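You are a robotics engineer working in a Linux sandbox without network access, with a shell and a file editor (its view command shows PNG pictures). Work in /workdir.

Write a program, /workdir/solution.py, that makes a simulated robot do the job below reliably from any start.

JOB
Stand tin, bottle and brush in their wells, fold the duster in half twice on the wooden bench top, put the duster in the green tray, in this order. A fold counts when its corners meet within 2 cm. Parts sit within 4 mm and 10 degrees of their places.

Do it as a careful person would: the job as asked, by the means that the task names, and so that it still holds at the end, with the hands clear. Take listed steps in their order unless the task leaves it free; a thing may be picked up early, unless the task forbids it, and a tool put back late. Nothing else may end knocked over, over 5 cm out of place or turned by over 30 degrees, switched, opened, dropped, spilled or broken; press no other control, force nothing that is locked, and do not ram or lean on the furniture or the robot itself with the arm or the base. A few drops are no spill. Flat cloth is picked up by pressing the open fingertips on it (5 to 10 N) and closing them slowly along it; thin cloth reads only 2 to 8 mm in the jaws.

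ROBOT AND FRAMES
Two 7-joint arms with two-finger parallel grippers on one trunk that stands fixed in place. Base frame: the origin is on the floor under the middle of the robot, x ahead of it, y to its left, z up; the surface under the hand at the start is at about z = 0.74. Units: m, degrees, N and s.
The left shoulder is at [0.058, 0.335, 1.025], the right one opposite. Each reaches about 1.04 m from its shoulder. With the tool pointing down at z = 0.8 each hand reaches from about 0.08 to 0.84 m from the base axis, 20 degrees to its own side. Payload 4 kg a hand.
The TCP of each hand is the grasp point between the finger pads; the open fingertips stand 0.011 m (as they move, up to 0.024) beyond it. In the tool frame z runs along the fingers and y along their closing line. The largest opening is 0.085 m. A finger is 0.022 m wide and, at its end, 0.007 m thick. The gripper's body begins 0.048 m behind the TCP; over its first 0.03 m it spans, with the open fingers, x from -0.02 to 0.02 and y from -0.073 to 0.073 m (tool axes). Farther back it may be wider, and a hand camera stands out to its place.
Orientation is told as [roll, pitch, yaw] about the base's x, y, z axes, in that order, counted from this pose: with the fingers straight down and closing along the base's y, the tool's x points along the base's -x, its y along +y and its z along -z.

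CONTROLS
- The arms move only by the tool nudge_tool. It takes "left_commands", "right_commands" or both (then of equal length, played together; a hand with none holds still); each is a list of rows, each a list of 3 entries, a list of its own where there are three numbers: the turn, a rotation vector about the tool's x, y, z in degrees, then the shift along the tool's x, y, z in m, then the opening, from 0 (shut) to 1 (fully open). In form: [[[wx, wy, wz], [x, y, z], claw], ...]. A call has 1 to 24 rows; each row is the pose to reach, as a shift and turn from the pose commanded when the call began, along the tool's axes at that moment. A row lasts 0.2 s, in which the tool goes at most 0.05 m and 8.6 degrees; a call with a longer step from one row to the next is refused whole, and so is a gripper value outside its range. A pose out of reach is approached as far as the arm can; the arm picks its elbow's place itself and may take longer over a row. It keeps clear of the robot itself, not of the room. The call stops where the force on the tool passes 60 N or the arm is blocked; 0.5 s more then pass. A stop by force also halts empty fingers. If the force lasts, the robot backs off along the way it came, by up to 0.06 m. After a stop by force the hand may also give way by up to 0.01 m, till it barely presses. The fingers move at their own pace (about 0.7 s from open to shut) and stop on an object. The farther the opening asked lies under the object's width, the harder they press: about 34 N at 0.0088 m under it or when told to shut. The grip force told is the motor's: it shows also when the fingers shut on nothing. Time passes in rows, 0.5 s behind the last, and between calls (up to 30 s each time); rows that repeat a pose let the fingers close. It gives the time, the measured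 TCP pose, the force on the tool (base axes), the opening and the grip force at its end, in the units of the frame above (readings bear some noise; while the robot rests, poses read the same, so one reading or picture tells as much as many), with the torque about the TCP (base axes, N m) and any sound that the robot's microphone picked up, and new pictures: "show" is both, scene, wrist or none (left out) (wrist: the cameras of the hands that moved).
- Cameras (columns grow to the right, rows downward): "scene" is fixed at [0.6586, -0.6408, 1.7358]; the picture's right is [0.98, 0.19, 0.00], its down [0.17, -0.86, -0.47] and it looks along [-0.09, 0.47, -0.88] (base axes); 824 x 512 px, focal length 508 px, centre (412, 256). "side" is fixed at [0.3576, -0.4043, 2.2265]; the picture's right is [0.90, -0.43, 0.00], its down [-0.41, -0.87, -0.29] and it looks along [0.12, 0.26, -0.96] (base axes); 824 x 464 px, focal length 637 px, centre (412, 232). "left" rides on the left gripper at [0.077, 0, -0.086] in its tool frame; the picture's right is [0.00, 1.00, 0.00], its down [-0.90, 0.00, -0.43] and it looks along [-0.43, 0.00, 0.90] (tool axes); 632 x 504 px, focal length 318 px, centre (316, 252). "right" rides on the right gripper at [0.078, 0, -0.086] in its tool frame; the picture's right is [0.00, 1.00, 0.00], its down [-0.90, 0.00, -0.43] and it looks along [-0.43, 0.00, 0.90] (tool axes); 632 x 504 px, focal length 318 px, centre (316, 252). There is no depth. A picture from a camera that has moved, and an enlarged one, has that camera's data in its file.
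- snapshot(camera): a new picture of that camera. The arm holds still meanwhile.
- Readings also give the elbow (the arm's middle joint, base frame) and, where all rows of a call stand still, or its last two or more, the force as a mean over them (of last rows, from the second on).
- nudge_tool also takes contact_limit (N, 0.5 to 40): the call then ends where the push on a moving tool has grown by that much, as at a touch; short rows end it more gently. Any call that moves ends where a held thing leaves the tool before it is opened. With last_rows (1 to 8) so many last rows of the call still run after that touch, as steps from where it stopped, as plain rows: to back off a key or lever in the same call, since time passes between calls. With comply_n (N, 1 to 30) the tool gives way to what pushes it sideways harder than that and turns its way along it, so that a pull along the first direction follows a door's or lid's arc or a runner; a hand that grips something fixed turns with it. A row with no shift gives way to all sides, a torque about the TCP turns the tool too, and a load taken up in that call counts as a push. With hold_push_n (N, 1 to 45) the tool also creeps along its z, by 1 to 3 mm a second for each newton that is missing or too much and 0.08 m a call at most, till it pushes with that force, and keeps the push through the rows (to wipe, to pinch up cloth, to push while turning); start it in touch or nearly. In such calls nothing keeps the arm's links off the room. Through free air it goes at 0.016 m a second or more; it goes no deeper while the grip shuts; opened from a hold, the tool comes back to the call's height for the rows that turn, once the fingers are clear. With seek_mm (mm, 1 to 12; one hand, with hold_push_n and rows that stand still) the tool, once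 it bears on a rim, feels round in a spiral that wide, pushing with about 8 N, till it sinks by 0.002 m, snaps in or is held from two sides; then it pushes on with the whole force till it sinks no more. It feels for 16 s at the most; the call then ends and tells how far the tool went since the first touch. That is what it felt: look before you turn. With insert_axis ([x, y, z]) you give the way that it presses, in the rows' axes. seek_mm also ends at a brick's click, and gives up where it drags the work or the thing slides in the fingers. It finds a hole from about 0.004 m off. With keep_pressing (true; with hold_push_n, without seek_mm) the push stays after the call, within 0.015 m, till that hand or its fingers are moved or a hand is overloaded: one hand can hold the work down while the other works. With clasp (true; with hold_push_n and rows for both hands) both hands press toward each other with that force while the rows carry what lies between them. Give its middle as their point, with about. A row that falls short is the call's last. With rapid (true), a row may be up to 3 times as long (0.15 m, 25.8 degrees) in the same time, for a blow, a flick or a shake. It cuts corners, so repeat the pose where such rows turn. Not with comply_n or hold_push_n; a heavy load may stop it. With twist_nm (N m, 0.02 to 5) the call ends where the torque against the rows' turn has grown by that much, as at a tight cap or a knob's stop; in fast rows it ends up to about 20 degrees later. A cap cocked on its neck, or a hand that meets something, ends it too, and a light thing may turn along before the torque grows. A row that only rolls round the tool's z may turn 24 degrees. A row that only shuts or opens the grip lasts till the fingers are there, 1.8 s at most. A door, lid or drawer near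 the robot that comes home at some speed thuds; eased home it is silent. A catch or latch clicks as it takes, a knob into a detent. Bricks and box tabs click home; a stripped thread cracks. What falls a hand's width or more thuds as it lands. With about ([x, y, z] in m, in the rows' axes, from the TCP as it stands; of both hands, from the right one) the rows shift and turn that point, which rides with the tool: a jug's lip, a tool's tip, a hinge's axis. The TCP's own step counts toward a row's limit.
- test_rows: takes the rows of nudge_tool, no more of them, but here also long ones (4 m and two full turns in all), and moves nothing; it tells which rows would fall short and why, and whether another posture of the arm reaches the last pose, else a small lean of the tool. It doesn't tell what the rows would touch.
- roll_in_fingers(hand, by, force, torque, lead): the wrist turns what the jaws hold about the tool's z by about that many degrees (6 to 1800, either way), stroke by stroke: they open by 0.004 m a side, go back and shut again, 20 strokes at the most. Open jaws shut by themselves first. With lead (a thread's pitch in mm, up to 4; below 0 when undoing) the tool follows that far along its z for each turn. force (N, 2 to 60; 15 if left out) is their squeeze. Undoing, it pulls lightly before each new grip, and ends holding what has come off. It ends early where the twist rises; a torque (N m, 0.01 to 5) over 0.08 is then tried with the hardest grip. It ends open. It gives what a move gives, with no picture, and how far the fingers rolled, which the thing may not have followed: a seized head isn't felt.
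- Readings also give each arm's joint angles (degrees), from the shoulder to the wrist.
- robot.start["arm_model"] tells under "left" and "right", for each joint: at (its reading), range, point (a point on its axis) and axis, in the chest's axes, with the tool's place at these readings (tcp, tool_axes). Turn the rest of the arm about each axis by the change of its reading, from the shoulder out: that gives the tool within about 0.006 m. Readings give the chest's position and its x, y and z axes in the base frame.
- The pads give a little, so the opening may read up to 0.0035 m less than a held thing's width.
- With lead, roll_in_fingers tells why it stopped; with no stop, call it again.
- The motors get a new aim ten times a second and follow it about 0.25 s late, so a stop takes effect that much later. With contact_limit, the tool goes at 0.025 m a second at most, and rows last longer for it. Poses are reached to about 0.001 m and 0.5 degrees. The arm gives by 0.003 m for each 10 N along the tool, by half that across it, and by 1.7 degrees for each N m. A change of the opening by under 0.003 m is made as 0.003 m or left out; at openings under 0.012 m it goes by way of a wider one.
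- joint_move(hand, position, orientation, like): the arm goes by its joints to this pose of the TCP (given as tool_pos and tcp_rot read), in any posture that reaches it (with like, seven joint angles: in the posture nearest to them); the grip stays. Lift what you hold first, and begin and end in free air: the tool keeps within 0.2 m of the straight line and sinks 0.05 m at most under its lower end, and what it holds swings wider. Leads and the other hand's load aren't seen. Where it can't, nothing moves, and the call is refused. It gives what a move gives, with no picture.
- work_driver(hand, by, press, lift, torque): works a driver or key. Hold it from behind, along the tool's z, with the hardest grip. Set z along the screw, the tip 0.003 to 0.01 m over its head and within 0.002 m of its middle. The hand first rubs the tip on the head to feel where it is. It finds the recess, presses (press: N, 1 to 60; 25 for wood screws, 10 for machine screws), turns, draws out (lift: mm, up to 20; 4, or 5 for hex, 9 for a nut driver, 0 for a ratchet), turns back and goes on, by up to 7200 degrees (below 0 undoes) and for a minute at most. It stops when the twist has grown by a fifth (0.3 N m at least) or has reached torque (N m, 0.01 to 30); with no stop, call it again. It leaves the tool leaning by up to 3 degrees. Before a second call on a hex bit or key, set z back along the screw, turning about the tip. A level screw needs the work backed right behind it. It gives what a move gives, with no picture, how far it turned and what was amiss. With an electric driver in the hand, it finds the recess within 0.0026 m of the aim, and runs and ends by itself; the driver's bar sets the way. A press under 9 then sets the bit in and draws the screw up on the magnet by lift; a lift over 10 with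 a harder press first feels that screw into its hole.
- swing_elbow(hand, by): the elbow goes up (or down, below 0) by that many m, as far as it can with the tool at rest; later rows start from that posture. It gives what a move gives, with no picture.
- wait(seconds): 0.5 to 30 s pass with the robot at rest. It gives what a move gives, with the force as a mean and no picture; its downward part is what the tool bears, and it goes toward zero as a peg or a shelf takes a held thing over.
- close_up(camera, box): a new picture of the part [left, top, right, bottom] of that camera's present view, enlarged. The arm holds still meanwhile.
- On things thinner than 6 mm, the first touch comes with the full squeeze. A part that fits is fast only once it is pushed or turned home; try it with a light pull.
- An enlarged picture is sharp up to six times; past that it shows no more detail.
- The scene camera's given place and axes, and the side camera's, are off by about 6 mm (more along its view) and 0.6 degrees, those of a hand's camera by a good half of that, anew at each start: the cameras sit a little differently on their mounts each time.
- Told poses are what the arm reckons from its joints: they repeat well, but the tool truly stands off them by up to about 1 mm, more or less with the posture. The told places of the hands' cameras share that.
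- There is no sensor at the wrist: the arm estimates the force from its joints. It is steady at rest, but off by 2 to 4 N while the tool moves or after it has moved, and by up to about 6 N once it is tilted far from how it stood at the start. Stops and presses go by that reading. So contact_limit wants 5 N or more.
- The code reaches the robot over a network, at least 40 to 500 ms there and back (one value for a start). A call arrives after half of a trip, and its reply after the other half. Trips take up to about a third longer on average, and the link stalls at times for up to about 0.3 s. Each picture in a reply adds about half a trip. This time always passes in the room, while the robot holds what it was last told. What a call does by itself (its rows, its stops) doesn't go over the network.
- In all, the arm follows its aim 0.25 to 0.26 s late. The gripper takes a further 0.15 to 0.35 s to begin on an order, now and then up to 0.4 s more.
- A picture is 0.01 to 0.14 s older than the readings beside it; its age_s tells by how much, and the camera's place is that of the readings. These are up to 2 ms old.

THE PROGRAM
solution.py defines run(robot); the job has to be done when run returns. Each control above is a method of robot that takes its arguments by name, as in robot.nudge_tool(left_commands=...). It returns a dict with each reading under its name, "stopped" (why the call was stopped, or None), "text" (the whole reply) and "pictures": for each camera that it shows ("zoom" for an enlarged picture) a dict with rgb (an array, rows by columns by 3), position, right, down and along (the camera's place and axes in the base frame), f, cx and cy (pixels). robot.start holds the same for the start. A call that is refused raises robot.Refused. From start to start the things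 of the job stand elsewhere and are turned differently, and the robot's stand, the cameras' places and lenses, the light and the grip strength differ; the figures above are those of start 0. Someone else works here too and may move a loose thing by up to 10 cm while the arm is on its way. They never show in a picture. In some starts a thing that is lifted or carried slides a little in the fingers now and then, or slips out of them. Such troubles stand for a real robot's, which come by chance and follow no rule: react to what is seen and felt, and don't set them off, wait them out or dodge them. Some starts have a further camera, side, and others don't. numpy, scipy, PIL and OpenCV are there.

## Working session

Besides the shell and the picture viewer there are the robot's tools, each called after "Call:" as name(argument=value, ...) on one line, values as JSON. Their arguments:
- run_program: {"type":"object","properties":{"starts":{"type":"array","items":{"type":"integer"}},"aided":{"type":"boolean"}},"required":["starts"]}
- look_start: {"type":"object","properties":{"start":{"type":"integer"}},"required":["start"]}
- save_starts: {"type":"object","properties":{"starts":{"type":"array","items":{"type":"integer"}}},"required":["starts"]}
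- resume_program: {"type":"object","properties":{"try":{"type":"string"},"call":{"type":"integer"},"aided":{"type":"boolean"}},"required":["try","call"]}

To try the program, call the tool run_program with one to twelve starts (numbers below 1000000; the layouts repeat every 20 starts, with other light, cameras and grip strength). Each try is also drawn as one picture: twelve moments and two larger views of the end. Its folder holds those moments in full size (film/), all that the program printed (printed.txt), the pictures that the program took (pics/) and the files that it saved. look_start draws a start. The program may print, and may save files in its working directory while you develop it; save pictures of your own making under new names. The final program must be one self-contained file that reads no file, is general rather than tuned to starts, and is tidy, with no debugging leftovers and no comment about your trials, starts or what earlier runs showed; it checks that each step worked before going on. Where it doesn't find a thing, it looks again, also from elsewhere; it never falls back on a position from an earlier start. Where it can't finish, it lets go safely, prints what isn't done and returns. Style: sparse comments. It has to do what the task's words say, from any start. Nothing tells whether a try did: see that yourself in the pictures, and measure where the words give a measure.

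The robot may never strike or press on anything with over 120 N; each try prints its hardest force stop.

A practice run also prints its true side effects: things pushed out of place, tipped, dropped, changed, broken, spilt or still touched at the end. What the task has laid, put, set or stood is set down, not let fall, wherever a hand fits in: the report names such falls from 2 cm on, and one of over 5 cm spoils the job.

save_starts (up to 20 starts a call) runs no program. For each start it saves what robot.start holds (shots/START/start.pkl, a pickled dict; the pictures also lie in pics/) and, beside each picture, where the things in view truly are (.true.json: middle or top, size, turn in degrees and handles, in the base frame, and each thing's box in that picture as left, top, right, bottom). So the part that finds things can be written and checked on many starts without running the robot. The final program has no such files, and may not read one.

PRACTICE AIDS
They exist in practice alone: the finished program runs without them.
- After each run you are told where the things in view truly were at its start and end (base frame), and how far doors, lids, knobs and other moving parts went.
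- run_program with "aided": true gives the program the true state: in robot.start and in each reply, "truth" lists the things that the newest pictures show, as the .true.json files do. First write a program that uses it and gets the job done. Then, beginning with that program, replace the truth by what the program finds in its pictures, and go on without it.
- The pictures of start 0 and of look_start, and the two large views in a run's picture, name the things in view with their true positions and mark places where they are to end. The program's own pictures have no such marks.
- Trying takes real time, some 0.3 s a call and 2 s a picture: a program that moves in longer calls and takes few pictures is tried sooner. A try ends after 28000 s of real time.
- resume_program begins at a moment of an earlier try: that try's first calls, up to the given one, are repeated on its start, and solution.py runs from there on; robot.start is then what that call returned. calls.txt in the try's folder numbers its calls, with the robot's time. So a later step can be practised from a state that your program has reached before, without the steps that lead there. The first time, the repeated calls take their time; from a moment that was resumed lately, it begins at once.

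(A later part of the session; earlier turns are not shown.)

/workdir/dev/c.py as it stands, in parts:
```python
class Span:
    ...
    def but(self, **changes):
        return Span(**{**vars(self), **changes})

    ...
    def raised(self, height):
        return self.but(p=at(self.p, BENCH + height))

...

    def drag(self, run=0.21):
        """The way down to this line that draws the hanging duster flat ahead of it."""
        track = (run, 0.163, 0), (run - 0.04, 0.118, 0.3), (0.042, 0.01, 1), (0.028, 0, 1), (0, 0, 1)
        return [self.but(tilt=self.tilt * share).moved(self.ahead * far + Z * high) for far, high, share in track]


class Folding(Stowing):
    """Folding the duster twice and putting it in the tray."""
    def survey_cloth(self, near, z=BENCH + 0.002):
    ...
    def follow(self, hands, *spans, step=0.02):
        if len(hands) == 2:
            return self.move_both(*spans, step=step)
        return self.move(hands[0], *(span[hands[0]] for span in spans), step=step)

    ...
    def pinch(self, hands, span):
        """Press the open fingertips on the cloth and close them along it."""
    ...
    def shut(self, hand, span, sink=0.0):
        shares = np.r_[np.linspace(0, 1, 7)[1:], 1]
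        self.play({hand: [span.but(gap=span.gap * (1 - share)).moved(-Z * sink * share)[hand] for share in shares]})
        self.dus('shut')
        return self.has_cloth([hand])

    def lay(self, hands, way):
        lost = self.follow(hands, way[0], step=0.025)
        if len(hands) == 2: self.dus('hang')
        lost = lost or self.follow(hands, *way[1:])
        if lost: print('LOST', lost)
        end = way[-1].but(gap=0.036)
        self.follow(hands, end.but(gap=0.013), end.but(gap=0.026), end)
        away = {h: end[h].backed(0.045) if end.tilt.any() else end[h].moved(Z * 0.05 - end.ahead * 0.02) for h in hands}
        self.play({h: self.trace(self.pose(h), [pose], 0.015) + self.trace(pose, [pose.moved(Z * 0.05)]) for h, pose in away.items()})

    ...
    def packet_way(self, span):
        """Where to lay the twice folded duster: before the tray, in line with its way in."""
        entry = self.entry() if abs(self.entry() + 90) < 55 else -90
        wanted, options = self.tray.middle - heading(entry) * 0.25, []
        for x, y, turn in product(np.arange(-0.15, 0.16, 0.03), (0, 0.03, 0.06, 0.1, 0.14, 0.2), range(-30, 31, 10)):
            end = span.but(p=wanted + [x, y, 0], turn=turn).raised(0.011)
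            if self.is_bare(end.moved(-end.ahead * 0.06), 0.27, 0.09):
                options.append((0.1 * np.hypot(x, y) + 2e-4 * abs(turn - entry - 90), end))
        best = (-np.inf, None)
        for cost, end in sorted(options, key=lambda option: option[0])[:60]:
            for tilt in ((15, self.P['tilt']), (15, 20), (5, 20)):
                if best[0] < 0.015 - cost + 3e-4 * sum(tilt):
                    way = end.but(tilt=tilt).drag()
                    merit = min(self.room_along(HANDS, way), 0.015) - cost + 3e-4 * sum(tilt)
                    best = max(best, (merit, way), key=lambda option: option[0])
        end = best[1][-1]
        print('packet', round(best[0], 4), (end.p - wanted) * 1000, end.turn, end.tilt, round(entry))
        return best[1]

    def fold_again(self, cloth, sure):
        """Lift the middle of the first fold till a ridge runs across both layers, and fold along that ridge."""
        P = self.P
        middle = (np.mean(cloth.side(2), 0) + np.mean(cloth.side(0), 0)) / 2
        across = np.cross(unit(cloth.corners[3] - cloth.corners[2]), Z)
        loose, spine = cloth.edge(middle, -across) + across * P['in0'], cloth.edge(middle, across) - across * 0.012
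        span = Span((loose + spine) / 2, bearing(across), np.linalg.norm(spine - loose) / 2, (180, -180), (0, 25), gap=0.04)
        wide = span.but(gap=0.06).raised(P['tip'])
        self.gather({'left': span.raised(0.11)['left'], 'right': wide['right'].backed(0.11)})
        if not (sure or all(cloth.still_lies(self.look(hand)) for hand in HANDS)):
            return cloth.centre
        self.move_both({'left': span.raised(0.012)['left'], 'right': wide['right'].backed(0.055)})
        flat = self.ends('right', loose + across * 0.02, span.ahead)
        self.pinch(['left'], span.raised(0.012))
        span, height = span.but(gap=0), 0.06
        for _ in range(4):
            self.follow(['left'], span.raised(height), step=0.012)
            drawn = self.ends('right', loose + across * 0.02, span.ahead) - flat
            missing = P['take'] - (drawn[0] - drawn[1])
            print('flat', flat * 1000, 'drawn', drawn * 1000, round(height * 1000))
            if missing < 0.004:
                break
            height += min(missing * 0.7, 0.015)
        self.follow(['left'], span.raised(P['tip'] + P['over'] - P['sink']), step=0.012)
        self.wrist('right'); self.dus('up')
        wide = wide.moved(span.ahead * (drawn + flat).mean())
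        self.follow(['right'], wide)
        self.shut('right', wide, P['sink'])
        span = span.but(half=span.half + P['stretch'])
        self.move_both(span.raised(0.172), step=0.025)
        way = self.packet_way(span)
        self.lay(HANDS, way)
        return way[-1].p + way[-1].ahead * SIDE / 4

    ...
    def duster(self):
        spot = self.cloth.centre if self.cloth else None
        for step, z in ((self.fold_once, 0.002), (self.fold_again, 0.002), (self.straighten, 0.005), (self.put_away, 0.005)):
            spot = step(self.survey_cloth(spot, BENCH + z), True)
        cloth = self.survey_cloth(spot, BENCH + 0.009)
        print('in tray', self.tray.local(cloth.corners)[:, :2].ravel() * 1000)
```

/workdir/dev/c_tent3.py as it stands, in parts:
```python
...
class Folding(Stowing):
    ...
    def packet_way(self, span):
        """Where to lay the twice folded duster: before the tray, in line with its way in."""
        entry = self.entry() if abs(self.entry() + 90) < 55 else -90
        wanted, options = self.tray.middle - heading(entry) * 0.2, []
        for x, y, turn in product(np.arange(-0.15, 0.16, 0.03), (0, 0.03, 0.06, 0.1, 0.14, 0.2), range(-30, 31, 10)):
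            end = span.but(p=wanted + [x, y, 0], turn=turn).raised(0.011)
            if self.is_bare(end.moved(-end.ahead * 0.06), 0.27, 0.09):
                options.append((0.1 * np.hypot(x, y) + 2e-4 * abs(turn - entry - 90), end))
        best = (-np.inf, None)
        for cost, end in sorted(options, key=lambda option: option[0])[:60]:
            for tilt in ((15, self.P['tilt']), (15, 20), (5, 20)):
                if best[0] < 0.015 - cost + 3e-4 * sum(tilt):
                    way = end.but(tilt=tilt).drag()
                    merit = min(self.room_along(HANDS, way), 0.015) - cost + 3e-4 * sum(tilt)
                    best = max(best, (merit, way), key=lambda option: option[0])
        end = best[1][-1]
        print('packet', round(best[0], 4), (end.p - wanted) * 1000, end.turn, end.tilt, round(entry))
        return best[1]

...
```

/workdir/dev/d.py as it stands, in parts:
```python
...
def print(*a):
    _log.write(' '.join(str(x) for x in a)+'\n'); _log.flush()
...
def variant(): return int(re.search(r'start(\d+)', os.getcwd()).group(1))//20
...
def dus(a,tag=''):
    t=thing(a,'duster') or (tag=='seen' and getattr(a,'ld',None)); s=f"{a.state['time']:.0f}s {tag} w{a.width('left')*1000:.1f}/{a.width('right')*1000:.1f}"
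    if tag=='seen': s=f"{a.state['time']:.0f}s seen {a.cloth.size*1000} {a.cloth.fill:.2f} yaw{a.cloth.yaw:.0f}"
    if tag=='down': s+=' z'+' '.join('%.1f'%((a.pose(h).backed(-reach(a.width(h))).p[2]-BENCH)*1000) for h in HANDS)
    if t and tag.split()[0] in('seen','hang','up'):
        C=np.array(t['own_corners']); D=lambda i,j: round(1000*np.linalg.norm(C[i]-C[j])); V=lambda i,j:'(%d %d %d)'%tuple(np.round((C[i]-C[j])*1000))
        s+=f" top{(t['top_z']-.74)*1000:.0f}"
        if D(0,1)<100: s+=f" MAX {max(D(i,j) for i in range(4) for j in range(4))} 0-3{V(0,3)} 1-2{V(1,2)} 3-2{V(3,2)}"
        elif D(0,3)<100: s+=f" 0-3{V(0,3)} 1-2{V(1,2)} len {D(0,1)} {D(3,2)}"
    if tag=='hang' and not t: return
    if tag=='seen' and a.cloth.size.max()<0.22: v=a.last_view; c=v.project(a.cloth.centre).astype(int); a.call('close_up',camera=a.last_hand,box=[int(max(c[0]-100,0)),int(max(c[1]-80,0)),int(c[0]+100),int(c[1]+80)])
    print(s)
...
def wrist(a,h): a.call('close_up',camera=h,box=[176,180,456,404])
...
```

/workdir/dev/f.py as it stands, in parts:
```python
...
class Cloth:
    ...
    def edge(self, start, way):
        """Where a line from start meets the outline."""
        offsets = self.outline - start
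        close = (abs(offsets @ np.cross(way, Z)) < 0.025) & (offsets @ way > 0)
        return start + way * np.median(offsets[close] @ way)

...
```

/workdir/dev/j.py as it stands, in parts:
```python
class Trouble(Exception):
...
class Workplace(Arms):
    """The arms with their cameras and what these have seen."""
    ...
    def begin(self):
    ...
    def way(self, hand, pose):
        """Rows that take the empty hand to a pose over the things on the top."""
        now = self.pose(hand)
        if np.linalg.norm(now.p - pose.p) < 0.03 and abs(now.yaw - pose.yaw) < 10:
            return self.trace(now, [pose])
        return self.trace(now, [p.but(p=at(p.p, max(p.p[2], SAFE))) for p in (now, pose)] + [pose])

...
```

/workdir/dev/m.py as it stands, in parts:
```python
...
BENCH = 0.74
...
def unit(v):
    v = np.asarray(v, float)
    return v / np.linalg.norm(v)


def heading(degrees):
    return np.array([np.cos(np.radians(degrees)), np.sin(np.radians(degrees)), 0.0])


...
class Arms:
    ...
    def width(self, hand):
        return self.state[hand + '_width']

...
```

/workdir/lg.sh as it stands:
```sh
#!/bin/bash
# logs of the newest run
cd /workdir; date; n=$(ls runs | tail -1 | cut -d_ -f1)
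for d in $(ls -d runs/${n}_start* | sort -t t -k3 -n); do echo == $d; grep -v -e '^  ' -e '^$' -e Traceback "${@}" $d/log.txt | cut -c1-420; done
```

```bash
cd /workdir && python3 - <<'E'
s=open('dev/c.py').read()
s=s.replace("cloth.edge(middle, across) - across * 0.012","cloth.edge(middle, across) - across * P['in1']")
s=s.replace("(180, -180), (0, 25), gap=0.04)","(180, -180), (0, 25), gap=P['fgap'])\n        self.aim(spine, loose)")
s=s.replace("track = (run, 0.163, 0), (run - 0.04, 0.118, 0.3), (0.042","track = (run, 0.163, early), (run - 0.04, 0.118, max(early, 0.3)), (0.042")
s=s.replace("def drag(self, run=0.21):","def drag(self, run=0.21, early=0):")
s=s.replace("way = end.but(tilt=tilt).drag()","way = end.but(tilt=tilt).drag(0.22, self.P['early'])")
s=s.replace("heading(entry) * 0.25, []","heading(entry) * 0.2, []")
s=s.replace("        self.wrist('right'); self.dus('up')\n","        self.dus('up')\n")
s=s.replace("self.shut('right', wide, P['sink'])","self.shut('right', wide, P['sink']); self.dus('up')")
s=s.replace("if len(hands) == 2: self.dus('hang')","if len(hands) == 2 and way[0].half < 0.1: self.dus('hang')")
a=s.index("        for step, z in ((self.fold_once")
s=s[:a]+'''        for step, z in ((self.fold_once, 0.002), (self.fold_again, 0.002)):
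            spot = step(self.survey_cloth(spot, BENCH + z), True)
        self.dus('up')
'''
open('dev/c.py','w').write(s)
s=open('dev/d.py').read()
s+='''
def aim(a,spine,loose):
    C=np.array(a.ld['own_corners']); m=(C[2]+C[3])/2; u=unit(C[3]-C[2]); v=np.cross(u,Z)
    print('aim spine',np.array([(spine-m)@v,(spine-m)@u])*1000,'loose',np.array([(loose-m)@v,(loose-m)@u])*1000)
Workplace.aim=aim
'''
s=s.replace("    if tag=='seen' and a.cloth.size.max()<0.22:","    if 0:")
open('dev/d.py','w').write(s)
E
cat > dev/r5.py <<'E'
def run(robot):
    a=Folding(robot); k=variant()%6
    a.P=dict(in0=0.035,in1=0.006,fgap=0.04,early=1,stretch=0.001,tilt=35,take=0.044,tip=0.02,over=0.002,under=0.009,high=0.045,psi=-12,tilt1=12,sink=0)
    V=[{},dict(psi=-18),dict(in1=0.002,psi=-6),dict(in1=0.009,in0=0.045),dict(fgap=0.034,tip=0.016),dict(fgap=0.046,take=0.038)][k]; a.P.update(V); print(V)
    try:
        a.begin()
        a.duster()
    except Exception: print(traceback.format_exc())
E
./mk.sh dev/m.py dev/v.py dev/f.py dev/j.py dev/c.py dev/d.py dev/r5.py
```

```text
(no output)
```

Call:
run_program(starts=[19,39,59,79,99,119], aided=true)

```text
start 19: the program ran to its end; ended at 79 s after 38 calls; force stops 0; side effects: none; picture: runs/035_start19/film.png
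truly, at the start (base frame, m): green tray middle [0.517, -0.289, 0.752], turned 8.0 degrees; polish tin middle [0.737, 0.274, 0.758], turned -163.0 degrees; oil bottle middle [0.587, 0.302, 0.789], turned 70.0 degrees; track brush middle [0.746, 0.182, 0.783], turned 177.0 degrees; duster middle [0.524, 0.049, 0.742], its own corners [[0.355, 0.195, 0.741], [0.376, -0.117, 0.741], [0.694, -0.093, 0.742], [0.669, 0.204, 0.741]], 98% lying open; wooden bench top top [0.562, -0.025, 0.74], turned 90.0 degrees; green tray top [0.478, -0.295, 0.744], turned 8.0 degrees; guide block middle [0.545, 0.455, 0.751], turned -90.0 degrees; rivet carton middle [0.56, -0.51, 0.748], turned 0.0 degrees; guide block middle [0.615, 0.455, 0.751], turned -90.0 degrees; roller carton middle [0.425, -0.51, 0.75], turned 0.0 degrees; sash stile middle [0.615, 0.53, 0.8], turned -180.0 degrees
truly, at the end (base frame, m): green tray middle [0.517, -0.289, 0.752], turned 8.0 degrees; polish tin middle [0.737, 0.274, 0.758], turned -163.0 degrees; oil bottle middle [0.587, 0.302, 0.789], turned 70.0 degrees; track brush middle [0.746, 0.182, 0.783], turned 177.0 degrees; duster middle [0.534, 0.135, 0.756], its own corners [[0.482, 0.149, 0.741], [0.453, 0.115, 0.741], [0.555, 0.105, 0.741], [0.544, 0.188, 0.741]], 23% lying open; wooden bench top top [0.562, -0.025, 0.74], turned 90.0 degrees; green tray top [0.478, -0.295, 0.744], turned 8.0 degrees; roller carton middle [0.425, -0.51, 0.75], turned 0.0 degrees; rivet carton middle [0.56, -0.51, 0.748], turned 0.0 degrees
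truly, parts that move: brown card box right front ear turns from 90 (shut) to 0 (open) degrees: -0 at the start, -0 to -0 on the way, -0 at the end; brown card box inner wall turns from 90 (shut) to 0 (open) degrees: -0 at the start, -0 to -0 on the way, -0 at the end; brown card box wall top turns from 90 (shut) to 0 (open) degrees: -0 at the start, -0 to -0 on the way, -0 at the end; brown card box front wall turns from 90 (shut) to 0 (open) degrees: -0 at the start, -0 to -0 on the way, -0 at the end; brown card box right side turns from 90 (shut) to 0 (open) degrees: 0 at the start, 0 to 0 on the way, 0 at the end; brown card box left front ear turns from 90 (shut) to 0 (open) degrees: -0 at the start, -0 to -0 on the way, -0 at the end

start 39: the program ran to its end; ended at 81 s after 39 calls; force stops 0; side effects: none; picture: runs/035_start39/film.png
truly, at the start (base frame, m): green tray middle [0.517, -0.289, 0.752], turned 8.0 degrees; polish tin middle [0.737, 0.274, 0.758], turned -163.0 degrees; oil bottle middle [0.587, 0.302, 0.789], turned 70.0 degrees; track brush middle [0.746, 0.182, 0.783], turned 177.0 degrees; duster middle [0.524, 0.049, 0.742], its own corners [[0.355, 0.195, 0.741], [0.376, -0.117, 0.741], [0.694, -0.093, 0.742], [0.669, 0.204, 0.741]], 98% lying open; wooden bench top top [0.562, -0.025, 0.74], turned 90.0 degrees; green tray top [0.478, -0.295, 0.744], turned 8.0 degrees; guide block middle [0.545, 0.455, 0.751], turned -90.0 degrees; guide block middle [0.615, 0.455, 0.751], turned -90.0 degrees; sash stile middle [0.615, 0.53, 0.8], turned -180.0 degrees; sash roller middle [0.52, 0.54, 0.758], turned -90.0 degrees; rivet carton middle [0.56, -0.51, 0.748], turned 0.0 degrees; roller carton middle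 [0.425, -0.51, 0.75], turned 0.0 degrees
truly, at the end (base frame, m): green tray middle [0.517, -0.289, 0.752], turned 8.0 degrees; polish tin middle [0.737, 0.274, 0.758], turned -163.0 degrees; oil bottle middle [0.587, 0.302, 0.789], turned 70.0 degrees; track brush middle [0.746, 0.182, 0.783], turned 177.0 degrees; duster middle [0.512, 0.013, 0.746], its own corners [[0.406, 0.064, 0.745], [0.425, 0.066, 0.741], [0.47, 0.075, 0.741], [0.517, 0.134, 0.741]], 31% lying open; wooden bench top top [0.562, -0.025, 0.74], turned 90.0 degrees; green tray top [0.478, -0.295, 0.744], turned 8.0 degrees; roller carton middle [0.425, -0.51, 0.75], turned 0.0 degrees; rivet carton middle [0.56, -0.51, 0.748], turned 0.0 degrees
truly, parts that move: brown card box right front ear turns from 90 (shut) to 0 (open) degrees: -0 at the start, -0 to -0 on the way, -0 at the end; brown card box inner wall turns from 90 (shut) to 0 (open) degrees: -0 at the start, -0 to -0 on the way, -0 at the end; brown card box wall top turns from 90 (shut) to 0 (open) degrees: -0 at the start, -0 to -0 on the way, -0 at the end; brown card box front wall turns from 90 (shut) to 0 (open) degrees: -0 at the start, -0 to -0 on the way, -0 at the end; brown card box right side turns from 90 (shut) to 0 (open) degrees: 0 at the start, 0 to 0 on the way, 0 at the end; brown card box left front ear turns from 90 (shut) to 0 (open) degrees: -0 at the start, -0 to -0 on the way, -0 at the end

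start 59: the program ran to its end; ended at 88 s after 37 calls; force stops 0; side effects: none; picture: runs/035_start59/film.png
truly, at the start (base frame, m): green tray middle [0.517, -0.289, 0.752], turned 8.0 degrees; polish tin middle [0.737, 0.274, 0.758], turned -163.0 degrees; oil bottle middle [0.587, 0.302, 0.789], turned 70.0 degrees; track brush middle [0.746, 0.182, 0.783], turned 177.0 degrees; duster middle [0.524, 0.049, 0.742], its own corners [[0.355, 0.195, 0.741], [0.376, -0.117, 0.741], [0.694, -0.093, 0.742], [0.669, 0.204, 0.741]], 98% lying open; wooden bench top top [0.562, -0.025, 0.74], turned 90.0 degrees; green tray top [0.478, -0.295, 0.744], turned 8.0 degrees; guide block middle [0.545, 0.455, 0.751], turned -90.0 degrees; guide block middle [0.615, 0.455, 0.751], turned -90.0 degrees; sash stile middle [0.615, 0.53, 0.8], turned -180.0 degrees; sash roller middle [0.52, 0.54, 0.758], turned -90.0 degrees; rivet carton middle [0.56, -0.51, 0.748], turned 0.0 degrees; roller carton middle [0.425, -0.51, 0.75], turned 0.0 degrees; sash stile middle [0.615, 0.615, 0.8], turned -180.0 degrees
truly, at the end (base frame, m): green tray middle [0.517, -0.289, 0.752], turned 8.0 degrees; polish tin middle [0.737, 0.274, 0.758], turned -163.0 degrees; oil bottle middle [0.587, 0.302, 0.789], turned 70.0 degrees; track brush middle [0.746, 0.182, 0.783], turned 177.0 degrees; duster middle [0.486, 0.025, 0.745], its own corners [[0.401, 0.086, 0.744], [0.402, 0.034, 0.741], [0.4, 0.096, 0.741], [0.41, 0.099, 0.743]], 27% lying open; wooden bench top top [0.562, -0.025, 0.74], turned 90.0 degrees; green tray top [0.478, -0.295, 0.744], turned 8.0 degrees; roller carton middle [0.425, -0.51, 0.75], turned 0.0 degrees
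truly, parts that move: brown card box right front ear turns from 90 (shut) to 0 (open) degrees: -0 at the start, -0 to -0 on the way, -0 at the end; brown card box inner wall turns from 90 (shut) to 0 (open) degrees: -0 at the start, -0 to -0 on the way, -0 at the end; brown card box wall top turns from 90 (shut) to 0 (open) degrees: -0 at the start, -0 to -0 on the way, -0 at the end; brown card box front wall turns from 90 (shut) to 0 (open) degrees: -0 at the start, -0 to -0 on the way, -0 at the end; brown card box right side turns from 90 (shut) to 0 (open) degrees: 0 at the start, 0 to 0 on the way, 0 at the end; brown card box left front ear turns from 90 (shut) to 0 (open) degrees: -0 at the start, -0 to -0 on the way, -0 at the end

start 79: the program ran to its end; ended at 99 s after 36 calls; force stops 0; side effects: none; picture: runs/035_start79/film.png
truly, at the start (base frame, m): green tray middle [0.517, -0.289, 0.752], turned 8.0 degrees; polish tin middle [0.737, 0.274, 0.758], turned -163.0 degrees; oil bottle middle [0.587, 0.302, 0.789], turned 70.0 degrees; track brush middle [0.746, 0.182, 0.783], turned 177.0 degrees; duster middle [0.524, 0.049, 0.742], its own corners [[0.355, 0.195, 0.741], [0.376, -0.117, 0.741], [0.694, -0.093, 0.742], [0.669, 0.204, 0.741]], 98% lying open; wooden bench top top [0.562, -0.025, 0.74], turned 90.0 degrees; green tray top [0.478, -0.295, 0.744], turned 8.0 degrees; rivet carton middle [0.56, -0.51, 0.748], turned 0.0 degrees; roller carton middle [0.425, -0.51, 0.75], turned 0.0 degrees; guide block middle [0.545, 0.455, 0.751], turned -90.0 degrees
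truly, at the end (base frame, m): green tray middle [0.517, -0.289, 0.752], turned 8.0 degrees; polish tin middle [0.737, 0.274, 0.758], turned -163.0 degrees; oil bottle middle [0.587, 0.302, 0.789], turned 70.0 degrees; track brush middle [0.746, 0.182, 0.783], turned 177.0 degrees; duster middle [0.533, 0.095, 0.757], its own corners [[0.476, 0.175, 0.742], [0.485, 0.066, 0.741], [0.547, 0.076, 0.741], [0.548, 0.159, 0.741]], 23% lying open; wooden bench top top [0.562, -0.025, 0.74], turned 90.0 degrees; green tray top [0.478, -0.295, 0.744], turned 8.0 degrees; roller carton middle [0.425, -0.51, 0.75], turned 0.0 degrees; rivet carton middle [0.56, -0.51, 0.748], turned 0.0 degrees
truly, parts that move: brown card box right front ear turns from 90 (shut) to 0 (open) degrees: -0 at the start, -0 to -0 on the way, -0 at the end; brown card box inner wall turns from 90 (shut) to 0 (open) degrees: -0 at the start, -0 to -0 on the way, -0 at the end; brown card box wall top turns from 90 (shut) to 0 (open) degrees: -0 at the start, -0 to -0 on the way, -0 at the end; brown card box front wall turns from 90 (shut) to 0 (open) degrees: -0 at the start, -0 to -0 on the way, -0 at the end; brown card box right side turns from 90 (shut) to 0 (open) degrees: 0 at the start, 0 to 0 on the way, 0 at the end; brown card box left front ear turns from 90 (shut) to 0 (open) degrees: -0 at the start, -0 to -0 on the way, -0 at the end

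start 99: the program ran to its end; ended at 90 s after 38 calls; force stops 0; side effects: none; picture: runs/035_start99/film.png
truly, at the start (base frame, m): green tray middle [0.517, -0.289, 0.752], turned 8.0 degrees; polish tin middle [0.737, 0.274, 0.758], turned -163.0 degrees; oil bottle middle [0.587, 0.302, 0.789], turned 70.0 degrees; track brush middle [0.746, 0.182, 0.783], turned 177.0 degrees; duster middle [0.524, 0.049, 0.742], its own corners [[0.355, 0.195, 0.741], [0.376, -0.117, 0.741], [0.694, -0.093, 0.742], [0.669, 0.204, 0.741]], 98% lying open; wooden bench top top [0.562, -0.025, 0.74], turned 90.0 degrees; green tray top [0.478, -0.295, 0.744], turned 8.0 degrees; guide block middle [0.545, 0.455, 0.751], turned -90.0 degrees; guide block middle [0.615, 0.455, 0.751], turned -90.0 degrees; sash stile middle [0.615, 0.53, 0.8], turned -180.0 degrees; sash roller middle [0.52, 0.54, 0.758], turned -90.0 degrees; rivet carton middle [0.56, -0.51, 0.748], turned 0.0 degrees; roller carton middle [0.425, -0.51, 0.75], turned 0.0 degrees
truly, at the end (base frame, m): green tray middle [0.517, -0.289, 0.752], turned 8.0 degrees; polish tin middle [0.737, 0.274, 0.758], turned -163.0 degrees; oil bottle middle [0.587, 0.302, 0.789], turned 70.0 degrees; track brush middle [0.746, 0.182, 0.783], turned 177.0 degrees; duster middle [0.549, 0.138, 0.758], its own corners [[0.497, 0.157, 0.741], [0.492, 0.099, 0.741], [0.538, 0.122, 0.741], [0.545, 0.206, 0.741]], 21% lying open; wooden bench top top [0.562, -0.025, 0.74], turned 90.0 degrees; green tray top [0.478, -0.295, 0.744], turned 8.0 degrees; roller carton middle [0.425, -0.51, 0.75], turned 0.0 degrees; rivet carton middle [0.56, -0.51, 0.748], turned 0.0 degrees
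truly, parts that move: brown card box right front ear turns from 90 (shut) to 0 (open) degrees: -0 at the start, -0 to -0 on the way, -0 at the end; brown card box inner wall turns from 90 (shut) to 0 (open) degrees: -0 at the start, -0 to -0 on the way, -0 at the end; brown card box wall top turns from 90 (shut) to 0 (open) degrees: -0 at the start, -0 to -0 on the way, -0 at the end; brown card box front wall turns from 90 (shut) to 0 (open) degrees: -0 at the start, -0 to -0 on the way, -0 at the end; brown card box right side turns from 90 (shut) to 0 (open) degrees: 0 at the start, 0 to 0 on the way, 0 at the end; brown card box left front ear turns from 90 (shut) to 0 (open) degrees: -0 at the start, -0 to -0 on the way, -0 at the end

start 119: the program ran to its end; ended at 88 s after 39 calls; force stops 0; side effects: none; picture: runs/035_start119/film.png
truly, at the start (base frame, m): green tray middle [0.517, -0.289, 0.752], turned 8.0 degrees; polish tin middle [0.737, 0.274, 0.758], turned -163.0 degrees; oil bottle middle [0.587, 0.302, 0.789], turned 70.0 degrees; track brush middle [0.746, 0.182, 0.783], turned 177.0 degrees; duster middle [0.524, 0.049, 0.742], its own corners [[0.355, 0.195, 0.741], [0.376, -0.117, 0.741], [0.694, -0.093, 0.742], [0.669, 0.204, 0.741]], 98% lying open; wooden bench top top [0.562, -0.025, 0.74], turned 90.0 degrees; green tray top [0.478, -0.295, 0.744], turned 8.0 degrees; guide block middle [0.545, 0.455, 0.751], turned -90.0 degrees; guide block middle [0.615, 0.455, 0.751], turned -90.0 degrees; sash stile middle [0.615, 0.53, 0.8], turned -180.0 degrees; sash roller middle [0.52, 0.54, 0.758], turned -90.0 degrees
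truly, at the end (base frame, m): green tray middle [0.517, -0.289, 0.752], turned 8.0 degrees; polish tin middle [0.737, 0.274, 0.758], turned -163.0 degrees; oil bottle middle [0.587, 0.302, 0.789], turned 70.0 degrees; track brush middle [0.746, 0.182, 0.783], turned 177.0 degrees; duster middle [0.527, 0.031, 0.751], its own corners [[0.473, 0.122, 0.742], [0.521, 0.014, 0.741], [0.523, 0.026, 0.741], [0.496, 0.132, 0.741]], 26% lying open; wooden bench top top [0.562, -0.025, 0.74], turned 90.0 degrees; green tray top [0.478, -0.295, 0.744], turned 8.0 degrees; roller carton middle [0.425, -0.51, 0.75], turned 0.0 degrees; rivet carton middle [0.56, -0.51, 0.748], turned 0.0 degrees
truly, parts that move: brown card box right front ear turns from 90 (shut) to 0 (open) degrees: -0 at the start, -0 to -0 on the way, -0 at the end; brown card box inner wall turns from 90 (shut) to 0 (open) degrees: -0 at the start, -0 to -0 on the way, -0 at the end; brown card box wall top turns from 90 (shut) to 0 (open) degrees: -0 at the start, -0 to -0 on the way, -0 at the end; brown card box front wall turns from 90 (shut) to 0 (open) degrees: -0 at the start, -0 to -0 on the way, -0 at the end; brown card box right side turns from 90 (shut) to 0 (open) degrees: 0 at the start, 0 to 0 on the way, 0 at the end; brown card box left front ear turns from 90 (shut) to 0 (open) degrees: -0 at the start, -0 to -0 on the way, -0 at the end
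```

```bash
cd /workdir && ./lg.sh -e '^tray way' -e '^packet' -e '0.9. yaw.* top2.$' -e 'pinch w2../2..$' -e 'shut w'
```

```text
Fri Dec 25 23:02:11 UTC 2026
== runs/035_start19
{}
46s seen [158.6 320. ] 0.98 yaw1 top11 0-3(-7 -2 1) 1-2(-4 -3 1) len 318 317
aim spine [142.8  -0.8] loose [29.  -1.9]
59s pinch w2.3/60.1
flat [-159.  159.] drawn [ 14. -10.] 60
flat [-159.  159.] drawn [ 20. -16.] 74
flat [-159.  159.] drawn [ 22. -22.] 80
65s up w2.3/60.1 top40 0-3(-4 -2 2) 1-2(1 -2 2) len 275 275
69s up w2.3/1.3 top43 0-3(-4 -2 2) 1-2(0 -1 2) len 274 275
OFF 73s left 1 0 [528.  151.8 937.5] 190 [-2.6 14.8  0. ] [26.4, 37.6, -2.7, 75.2, 13.6, 77.0, -42.9] stopped in row 7 (right hand): the held thing left the tool; the commanded pose is now the measured one
OFF 73s right 1 0 [405.7 122.9 931.8] -170 [18.5 38.8  0. ] [26.0, 27.2, -26.5, 117.1, 20.1, -3.4, -55.6] stopped in row 7 (right hand): the held thing left the tool; the commanded pose is now the measured one
73s hang w2.3/0.0 top187 MAX 113 0-3(-67 -38 0) 1-2(-94 -5 0) 3-2(-15 76 0)
LOST stopped in row 7 (right hand): the held thing left the tool; the commanded pose is now the measured one
79s up w36.4/35.6 top46 MAX 117 0-3(-62 -39 0) 1-2(-102 10 0) 3-2(-11 83 0)
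== runs/035_start39
{'psi': -18}
44s seen [157.1 322.9] 0.97 yaw1 top13 0-3(-7 -6 2) 1-2(-3 -6 2) len 317 317
aim spine [144.9  -2.3] loose [31.4 -3.6]
56s pinch w8.0/60.8
flat [-161.  161.] drawn [14. -9.] 60
flat [-161.  161.] drawn [ 20. -18.] 75
flat [-161.  161.] drawn [ 22. -21.] 79
61s up w2.8/60.8 top33 0-3(-7 -5 2) 1-2(2 -5 1) len 284 284
70s up w2.8/2.4 top34 0-3(-8 -5 2) 1-2(1 -5 2) len 283 283
74s hang w2.8/2.4 top184 MAX 100 0-3(-96 13 24) 1-2(-54 19 22) 3-2(28 55 0)
81s up w36.4/36.0 top30 MAX 131 0-3(-111 -70 4) 1-2(-45 -9 0) 3-2(47 59 0)
== runs/035_start59
{'in1': 0.002, 'psi': -6}
49s seen [158.9 319.4] 0.98 yaw0 top7 0-3(-7 1 1) 1-2(-3 0 2) len 318 317
aim spine [150.8   2.2] loose [32.1  1.1]
62s pinch w2.9/59.3
flat [-159.  160.] drawn [ 15. -14.] 60
flat [-159.  160.] drawn [ 21. -19.] 70
67s up w2.9/59.3 top42 0-3(-6 1 1) 1-2(-1 1 2) len 283 283
76s up w2.9/3.6 top45 0-3(-8 -2 2) 1-2(-13 13 1) len 268 282
80s hang w2.9/3.6 top192 MAX 53 0-3(-15 3 21) 1-2(-12 -25 23) 3-2(8 20 4)
88s up w35.9/35.9 top37 MAX 66 0-3(-9 -13 1) 1-2(2 -62 0) 3-2(10 3 2)
== runs/035_start79
{'in1': 0.009, 'in0': 0.045}
51s seen [158.1 320.7] 0.97 yaw0 top11 0-3(-6 -2 1) 1-2(-3 -4 2) len 319 317
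aim spine [142.3  -0.8] loose [42.2 -2.1]
70s pinch w2.3/59.2
flat [-158.  161.] drawn [ 16. -16.] 60
flat [-158.  161.] drawn [ 20. -20.] 68
75s up w2.3/59.2 top36 0-3(-5 -2 1) 1-2(2 -3 1) len 288 287
89s up w2.3/1.3 top36 0-3(-5 -2 1) 1-2(0 -1 2) len 285 286
OFF 93s left 32 5 [522.6 152.  937.5] 190 [-2.6 14.8  0. ] [28.1, 37.8, -0.8, 73.7, 8.9, 75.5, -38.9] stopped in row 6 (right hand): the held thing left the tool; the commanded pose is now the measured one
OFF 93s right 25 11 [413.8 125.5 931.8] -170 [18.5 38.8  0. ] [31.4, 25.5, -22.5, 111.3, 33.1, 12.0, -71.8] stopped in row 6 (right hand): the held thing left the tool; the commanded pose is now the measured one
93s hang w2.3/0.0 top187 0-3(-61 10 0) 1-2(-64 -14 0) len 105 81
LOST stopped in row 6 (right hand): the held thing left the tool; the commanded pose is now the measured one
98s up w36.3/35.9 top58 0-3(-72 16 1) 1-2(-62 -10 0) len 109 83
== runs/035_start99
{'fgap': 0.034, 'tip': 0.016}
48s seen [157.7 321.1] 0.98 yaw0 top12 0-3(-6 -2 2) 1-2(-4 -4 1) len 318 316
aim spine [148.7  -0.2] loose [33.2 -1.3]
67s pinch w2.4/60.0
flat [-160.  159.] drawn [10. -5.] 60
flat [-160.  159.] drawn [ 12. -11.] 75
flat [-160.  159.] drawn [ 59. -48.] 90
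74s up w2.4/60.0 top35 0-3(-6 -3 2) 1-2(1 -3 2) len 283 283
79s up w2.4/1.2 top38 0-3(-6 -3 2) 1-2(-2 3 1) len 268 274
OFF 84s left 1 0 [532.6 153.9 937.5] 190 [-2.6 14.8  0. ] [27.5, 38.0, -0.5, 74.4, 12.7, 77.2, -41.4] stopped in row 7 (right hand): the held thing left the tool; the commanded pose is now the measured one
OFF 84s right 1 0 [408.6 124.8 931.8] -170 [18.5 38.8  0. ] [26.9, 27.6, -25.4, 116.7, 20.6, -3.5, -56.5] stopped in row 7 (right hand): the held thing left the tool; the commanded pose is now the measured one
84s hang w2.4/0.0 top185 MAX 121 0-3(-52 -44 0) 1-2(-48 -24 0) 3-2(7 84 0)
LOST stopped in row 7 (right hand): the held thing left the tool; the commanded pose is now the measured one
90s up w36.0/36.0 top60 MAX 119 0-3(-48 -49 0) 1-2(-46 -23 0) 3-2(7 84 0)
== runs/035_start119
{'fgap': 0.046, 'take': 0.038}
46s seen [156.9 319.8] 0.98 yaw1 top12 0-3(-7 -3 2) 1-2(-1 -4 2) len 317 316
aim spine [146.2   0.7] loose [33.4 -1. ]
66s pinch w2.5/59.2
flat [-161.  157.] drawn [ 8. -5.] 60
flat [-161.  157.] drawn [ 7. -6.] 75
flat [-161.  157.] drawn [ 35. -24.] 90
72s up w2.5/59.2 top32 0-3(-7 0 2) 1-2(2 -3 1) len 302 299
77s up w2.5/0.0 top32 0-3(-7 0 2) 1-2(2 -3 1) len 302 299
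81s hang w2.5/0.0 top185 0-3(-18 14 0) 1-2(-2 -2 1) len 120 103
88s up w36.0/36.0 top38 0-3(-23 -10 1) 1-2(-2 -12 0) len 118 109
```

```bash
cd /workdir && for d in runs/009_* runs/010_* runs/011_*; do echo == $d; grep -h -e width -e seed -e pinch $d/printed.txt $d/log.txt 2>/dev/null | cut -c1-200 | head -8; done; grep -n -A14 "def epinch" dev/*.py | head -24 | cut -c1-200; cat dev/e10.py dev/e12.py dev/e13.py | grep -v "^ *b.snap\|^ *b.zoom" | cut -c1-220 | head -75
```

```text
== runs/009_start12
open edge s32 width 0.0264 0.0
open edge s32 tilt6 width 0.0399 0.0
crease along width 0.0015 0.0015
middle hard width 0.0039 0.0036
== runs/010_start12
open edge soft width 0.0033 0.0033
open edge hard width 0.0063 0.0024
short end s34 width 0.0021 0.0021
middle hard width 0.0063 0.0039
== runs/011_start12
seed 0.0048 [[0.524, 0.218, 0.742], [0.576, -0.089, 0.742], [0.578, -0.092, 0.741], [0.532, 0.219, 0.741]] top 0.76 open 0.48 d03 8 d12 4 d01 311 d23 314 d02 315 d13 311
pinch 0.0081 [[0.534, 0.193, 0.743], [0.568, -0.077, 0.742], [0.569, -0.081, 0.741], [0.538, 0.205, 0.741]] top 0.775 open 0.44 d03 13 d12 4 d01 272 d23 288 d02 276 d13 284
dev/base.py:105:def epinch(b,h,inner,c,w,tilt=0,push=7,n=10,flip=False,keep=1.0):
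dev/base.py-106-    R=frame(c,tilt)
dev/base.py-107-    if flip: R=R@turn(Z,180)
dev/base.py-108-    P=inner-c*w/2-R[:,2]*0.024
dev/base.py-109-    b.go(h,(P+Z*0.06,R,w/0.085),(P+Z*0.008,))
dev/base.py-110-    b.go(h,(P+Z*0.003,None,None,4),hold_push_n=push)
dev/base.py-111-    p,r=b.pose(h)
dev/base.py-112-    b.play({h:[(p+c*keep*w/2*min(1,i/n),r,w/0.085*max(0,1-i/n)) for i in range(1,n+5)]},hold_push_n=push)
dev/base.py-113-    return b.last[h+'_width']
X=np.array([1.,0,0]); Y=np.array([0,1.,0])
def run(robot):
    a=Arms(robot); k=variant()%6
    fold1(a,[0.52,0.05])
    h='right'
    C=np.array(thing(a,'duster')['corners']); C[:,2]=BENCH
    C=C[np.argsort(C[:,0])]; print(C.tolist())
    crease=C[2:].mean(0); c=C.mean(0)
    w,lean,mode=[(0.044,30,'apex'),(0.06,45,'apex'),(0.044,0,'apex'),(0.08,0,'seed'),(0.06,0,'seed'),(0.08,30,'apex')][k]
    print('VARIANT',w,lean,mode)
    P=Pose(at(crease-X*0.014,0.77),-180,gap=w)
    a.move_both({'left':Pose([0.36,0.28,0.93],15,heading(-50)*35),'right':P.moved(Z*0.06)})
    a.move(h,P); pinch(a,{h:P},push=10); dus(a,'pinch')
    p=a.pose(h)
    if mode=='apex':
        D=unit([1,-1,0]); N=unit([1,1,0])
        top=BENCH+0.223+0.04
        a.move(h,p.but(p=at(p.p-X*0.04,top),lean=X*lean),step=0.02); a.snap('left'); dus(a,'hang')
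        end=at([0.60,-0.03],BENCH+0.036)
        s=p.but(p=at(end-D*0.30,top),yaw=-135,lean=N*lean)
        a.move(h,s,step=0.025); a.snap('left'); dus(a,'hang2')
        a.move(h,s.but(p=at(end-D*0.22,top-0.08)),p.but(p=end-D*0.03,yaw=-180,lean=(0,0,0)),p.but(p=end,yaw=-180,lean=(0,0,0)),step=0.02)
        a.snap('left'); dus(a,'laid')
    else:
        a.move(h,p.moved(Z*0.01),step=0.01)
        a.move(h,a.pose(h).but(gap=0.035),a.pose(h).but(gap=0.035),a.pose(h).but(gap=0.035).moved(Z*0.05)); dus(a,'seeded'); a.snap('left')
        Q=Pose(at(c+X*0.005,BENCH+0.0305),-180,gap=0.05)
        a.move(h,Q.moved(Z*0.05),Q); a.snap('right')
        a.move(h,*[Q.but(gap=g) for g in (0.03,0.015,0,0)]); dus(a,'pinch2')
        p=a.pose(h); top=BENCH+0.158+0.05
        a.move(h,p.but(p=at(p.p,top)),step=0.02); a.snap('left'); dus(a,'hang')
        end=at([0.52,-0.03],BENCH+0.036)
        a.move(h,p.but(p=at(end+Y*0.23,top)),step=0.025)
        a.move(h,p.but(p=at(end+Y*0.17,top-0.06)),p.but(p=end+Y*0.03),p.but(p=end),step=0.02)
        a.snap('left'); dus(a,'laid')
    p=a.pose(h).but(gap=0.042)
    a.move(h,p,p,p.moved(Z*0.05-Y*0.02),Pose([0.55,0.03,0.90],-180),step=0.035)
    a.snap('right'); dus(a,'end'); print(thing(a,'duster')['corners'],thing(a,'duster')['lies_open'])
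def run(robot):
    a=Arms(robot); k=variant()%6
    tray=thing(a,'green tray')
    fold1(a,[0.52,0.05])
    h='right'
    off,tilt,st,under=[(0.079,40,40,0.006),(0.06,40,40,0.012),(0.045,40,50,0.008),(0.06,25,30,0.006),(0.06,50,50,0.012),(0.079,50,45,0.016)][k]
    print('VARIANT',off,tilt,st,under)
    crease=seed(a,h)
    Q=Pose(at(crease-X*(0.16-off),BENCH+0.029),-180,gap=0.05)
    a.move(h,Q.moved(Z*0.05),Q); a.snap('right')
    a.move(h,*[Q.but(gap=g) for g in (0.03,0.015,0,0,0)]); dus(a,'pinch2')
    p=a.pose(h)
    a.move(h,p.but(p=at(p.p,BENCH+0.21)),step=0.02)
    lay(a,h,np.array([0.52,0.02,0]),Y,-180,tilt,BENCH,pic='left')
    a.move(h,Pose([0.55,0.08,0.90],-180)); a.snap('right'); O=dus(a,'fold2')
    C=np.array(thing(a,'duster')['corners']); print(C.tolist()); C[:,2]=BENCH
    S=C[np.argsort(C[:,1])[:2]]; S=S[np.argsort(S[:,0])]
    along=unit(S[1]-S[0]); inward=np.cross(Z,along)
    yaw=fit_yaw(a,h,S[0],bearing(inward)+90,360)
    scoop(a,h,S[0]+along*off,inward,yaw,st,under=under); dus(a,'scooped')
    p=a.pose(h)
    p=p.but(p=at(p.p+inward*0.09,BENCH+0.21),lean=(0,0,0))
    a.move(h,p,step=0.02)
    tx=heading(tray['yaw']); ctr=at(np.array(tray['centre'])-tx*0.04,0.744)
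    back=heading(tray['yaw']+90)
    lay(a,h,ctr-back*0.078-tx*(0.079-off),back,p.yaw+wrap(bearing(back)-bearing(inward)),min(tilt,40),0.744,pic='left')
    a.move(h,Pose(at(ctr+X*0.03,0.92),-180))
    a.snap('right'); dus(a,'end'); print(thing(a,'duster')['corners'],ctr)
def run(robot):
    a=Arms(robot); k=variant()%6
    tray=thing(a,'green tray'); d=thing(a,'duster')
    low,off,zp,tilt,low2=[(0.028,0.05,0.034,40,0.008),(0.028,0.05,0.037,40,0.008),(0.030,0.04,0.034,40,0.008),(0.027,0.06,0.036,45,0.008),(0.028,0.035,0.034,35,0.008),(0.030,0.05,0.034,30,0.007)][k]
    print('VARIANT',low,off,zp,tilt,low2,d['own_corners'])
    yc=d['centre'][1]
    fold1(a,[0.52,yc],low=low)
    h='right'
    crease=seed(a,h)
```

```bash
cd /workdir && sed -n 96,135p dev/c_tent0.py | cut -c1-210; for d in runs/026_start{112,72} runs/027_start{19,79,99,119}; do echo == $d; grep -v -e '^  ' -e OFF $d/log.txt | sed -n '1p;/len\|(-\?[0-9]* [0-9]* 1)$/,$p' | cut -c1-170 | grep -e '{' -e pinch -e 'MAX' -e ' up ' | head -7; done
```

```text
        end = self.strip_centre(cloth) + X * (SIDE / 4 - 0.008) + Z * 0.006
        self.lay(span.but(p=end, turn=90), X, ((0.21, 0.166, 0), (0.17, 0.121, 0), (0.042, 0.01, 0), (0.03, 0, 0)))
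        self.release(0.042, X * 0.02)
        return True

    def fold_again(self, cloth):
        P = self.P
        spine, loose = np.mean(cloth.side(2), 0), np.mean(cloth.side(0), 0)
        far = np.cross(unit(cloth.corners[3] - cloth.corners[2]), Z)
        middle = (spine + loose) / 2
        near_end, far_end = (cloth.edge(middle, far * side) for side in (-1, 1))
        ends = near_end + far * P['in0'], far_end - far * P['in1']
        span = Span(at(np.mean(ends, 0), BENCH + 0.012), bearing(-far) % 360, np.linalg.norm(ends[0] - ends[1]) / 2,
                    (0, -360), P['splay'], gap=P['gap'])
        self.gather(span.moved(Z * 0.1))
        if not all([cloth.still_lies(self.look(hand)) for hand in HANDS]):
            print('moved?')
        if P['mode'] == 'peel':
            start = span.moved(far * P['from'])
            self.move_both({'left': start['left'], 'right': span['right']})
            self.press(start, 6, ['left'])
            now = self.pose('left')
            self.play({'left': [now.moved(far * d) for d in np.linspace(0, P['peel'], 6)[1:]]}, hold_push_n=6)
            self.move('left', self.pose('left').moved(Z * 0.007), span['left'], step=0.01)
            self.wrist('left')
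            self.pinch(span, P['push'])
        if P['mode'] == 'tent':
            self.move_both({'left': span['left'].backed(0.04), 'right': span.but(gap=0.08)['right']})
            self.pinch(span.but(gap=0.08), P['push'], ['right'])
            self.move('right', self.pose('right').moved(Z * P['lift'] + far * P['pull']), step=0.01)
            self.wrist('left'); self.dus('up')
            span = span.moved(far * P['follow'])
            self.move('left', span['left'], step=0.02)
            self.pinch(span, P['push'], ['left'])
        if P['mode'] == 'rock':
            start = span.but(splay=(-6, 15)).moved(-far * 0.005)
            self.move_both({'left': start['left'], 'right': span.but(splay=(0, 15))['right'].backed(0.05)})
            self.press(start, 6, ['left'])
            now = self.pose('left')
            self.play({'left': [now.moved(far * d) for d in np.linspace(0, P['peel'], 6)[1:]]}, hold_push_n=6)
== runs/026_start112
{'shift': 0.0, 'skew': 0, 'in0': 0.009, 'in1': 0.012, 'splay': (25, 0), 'gap': 0.06, 'push': 8, 'stretch': 0.0, 'splay2': (20, 10), 'tilt': 40}
80s pinch w6.7/3.5
84s up w3.2/3.5 top195 MAX 56 0-3(-18 6 10) 1-2(-41 -18 34) 3-2(-24 3 22)
90s hang w2.7/3.5 top201 MAX 60 0-3(-2 19 11) 1-2(4 50 33) 3-2(10 27 21)
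118s seen [182.7 172.6] 0.84 yaw-14 top27 MAX 64 0-3(-6 19 0) 1-2(-33 55 0) 3-2(-10 28 0)
== runs/026_start72
{'shift': 0.005, 'skew': 0, 'in0': 0.011, 'in1': 0.012, 'splay': (25, 0), 'gap': 0.05, 'push': 8, 'stretch': 0.0, 'splay2': (20, 10), 'tilt': 40}
59s pinch w3.7/4.4
62s up w3.2/4.4 top189 MAX 63 0-3(25 22 -10) 1-2(-6 -22 23) 3-2(-8 2 -3)
66s hang w3.2/4.4 top191 MAX 65 0-3(33 -33 -4) 1-2(-9 3 19) 3-2(9 4 -2)
90s seen [176.2 158.3] 0.92 yaw-5 top23 MAX 56 0-3(15 -25 1) 1-2(-28 7 0) 3-2(3 1 2)
== runs/027_start19
{}
73s pinch w6.5/3.9
75s up w3.1/3.9 top200 MAX 64 0-3(-12 11 7) 1-2(-12 -7 11) 3-2(-34 18 27)
79s hang w3.1/3.9 top205 MAX 48 0-3(6 4 4) 1-2(-15 -2 8) 3-2(2 31 24)
93s seen [175.8 169. ] 0.86 yaw-3 top19 MAX 50 0-3(0 5 1) 1-2(-15 -11 -5) 3-2(-25 33 -5)
== runs/027_start79
{'mode': 'tent', 'lift': 0.05, 'pull': 0.025, 'follow': 0.02, 'in0': 0.022, 'gap': 0.07, 'tilt': 0}
78s pinch w69.9/3.2
80s up w69.9/3.2 top78 0-3(-7 3 1) 1-2(-3 2 1) len 261 260
89s pinch w8.8/3.2
91s up w7.1/3.2 top216 MAX 43 0-3(-10 10 4) 1-2(-13 -13 24) 3-2(-1 2 36)
96s hang w4.0/3.2 top217 MAX 50 0-3(6 10 5) 1-2(-20 7 22) 3-2(6 8 40)
109s seen [177.4 169.3] 0.83 yaw4 top31 MAX 44 0-3(4 14 0) 1-2(-42 14 0) 3-2(-37 12 2)
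== runs/027_start99
{'mode': 'rock', 'peel': 0.018}
87s pinch w3.6/4.4
90s up w3.6/4.0 top200 MAX 50 0-3(-10 2 0) 1-2(-36 -7 33) 3-2(-27 8 32)
95s hang w3.6/4.0 top203 MAX 53 0-3(3 13 2) 1-2(-4 38 30) 3-2(10 27 31)
108s seen [186.7 170.3] 0.84 yaw-3 top18 MAX 54 0-3(-1 12 1) 1-2(-38 39 0) 3-2(-29 28 2)
== runs/027_start119
{'mode': 'tent', 'lift': 0.07, 'pull': 0.0, 'follow': 0.01, 'in0': 0.022, 'gap': 0.07}
69s pinch w70.0/3.5
71s up w70.0/3.5 top94 0-3(-6 4 1) 1-2(-2 1 1) len 268 265
79s pinch w14.0/3.5
82s up w4.5/3.5 top221 MAX 34 0-3(-10 2 4) 1-2(17 -19 23) 3-2(16 9 20)
86s hang w4.5/3.2 top224 MAX 28 0-3(1 11 4) 1-2(0 -27 6) 3-2(4 -20 18)
101s seen [165.3 158.7] 0.89 yaw2 top31 MAX 38 0-3(1 14 -1) 1-2(-16 -34 0) 3-2(-13 -14 2)
```

```bash
cd /workdir && python3 - <<'E'
s=open('dev/c.py').read()
s=s.replace('''        self.pinch(['left'], span.raised(0.012))
''','''        self.pinch(['left'], span.raised(0.012))
        if self.width('left') < 0.003:
            self.follow(['left'], span.but(gap=0).raised(0.012), span.but(gap=0.02).raised(0.013), span.raised(0.014))
            self.dus('up')
            self.pinch(['left'], span.raised(0.012))
''')
s=s.replace("        span = span.but(half=span.half + P['stretch'])","        if self.width('right') < 0.002: raise Trouble('lost')\n        span = span.but(half=span.half + P['stretch'])")
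open('dev/c.py','w').write(s)
E
cat > dev/r5.py <<'E'
def run(robot):
    a=Folding(robot); k=variant()%6
    a.P=dict(in0=0.035,in1=0.016,fgap=0.04,early=1,stretch=0.001,tilt=35,take=0.044,tip=0.02,over=0.002,under=0.009,high=0.045,psi=-12,tilt1=12,sink=0)
    V=[{},dict(psi=-18,in1=0.02),dict(in1=0.024,psi=-6),dict(in1=0.02,in0=0.045),dict(in1=0.014,tip=0.016,psi=-6),dict(in1=0.028,tip=0.016)][k]; a.P.update(V); print(V)
    try:
        a.begin()
        a.duster()
    except Exception: print(traceback.format_exc())
E
./mk.sh dev/m.py dev/v.py dev/f.py dev/j.py dev/c.py dev/d.py dev/r5.py
```

```text
(no output)
```

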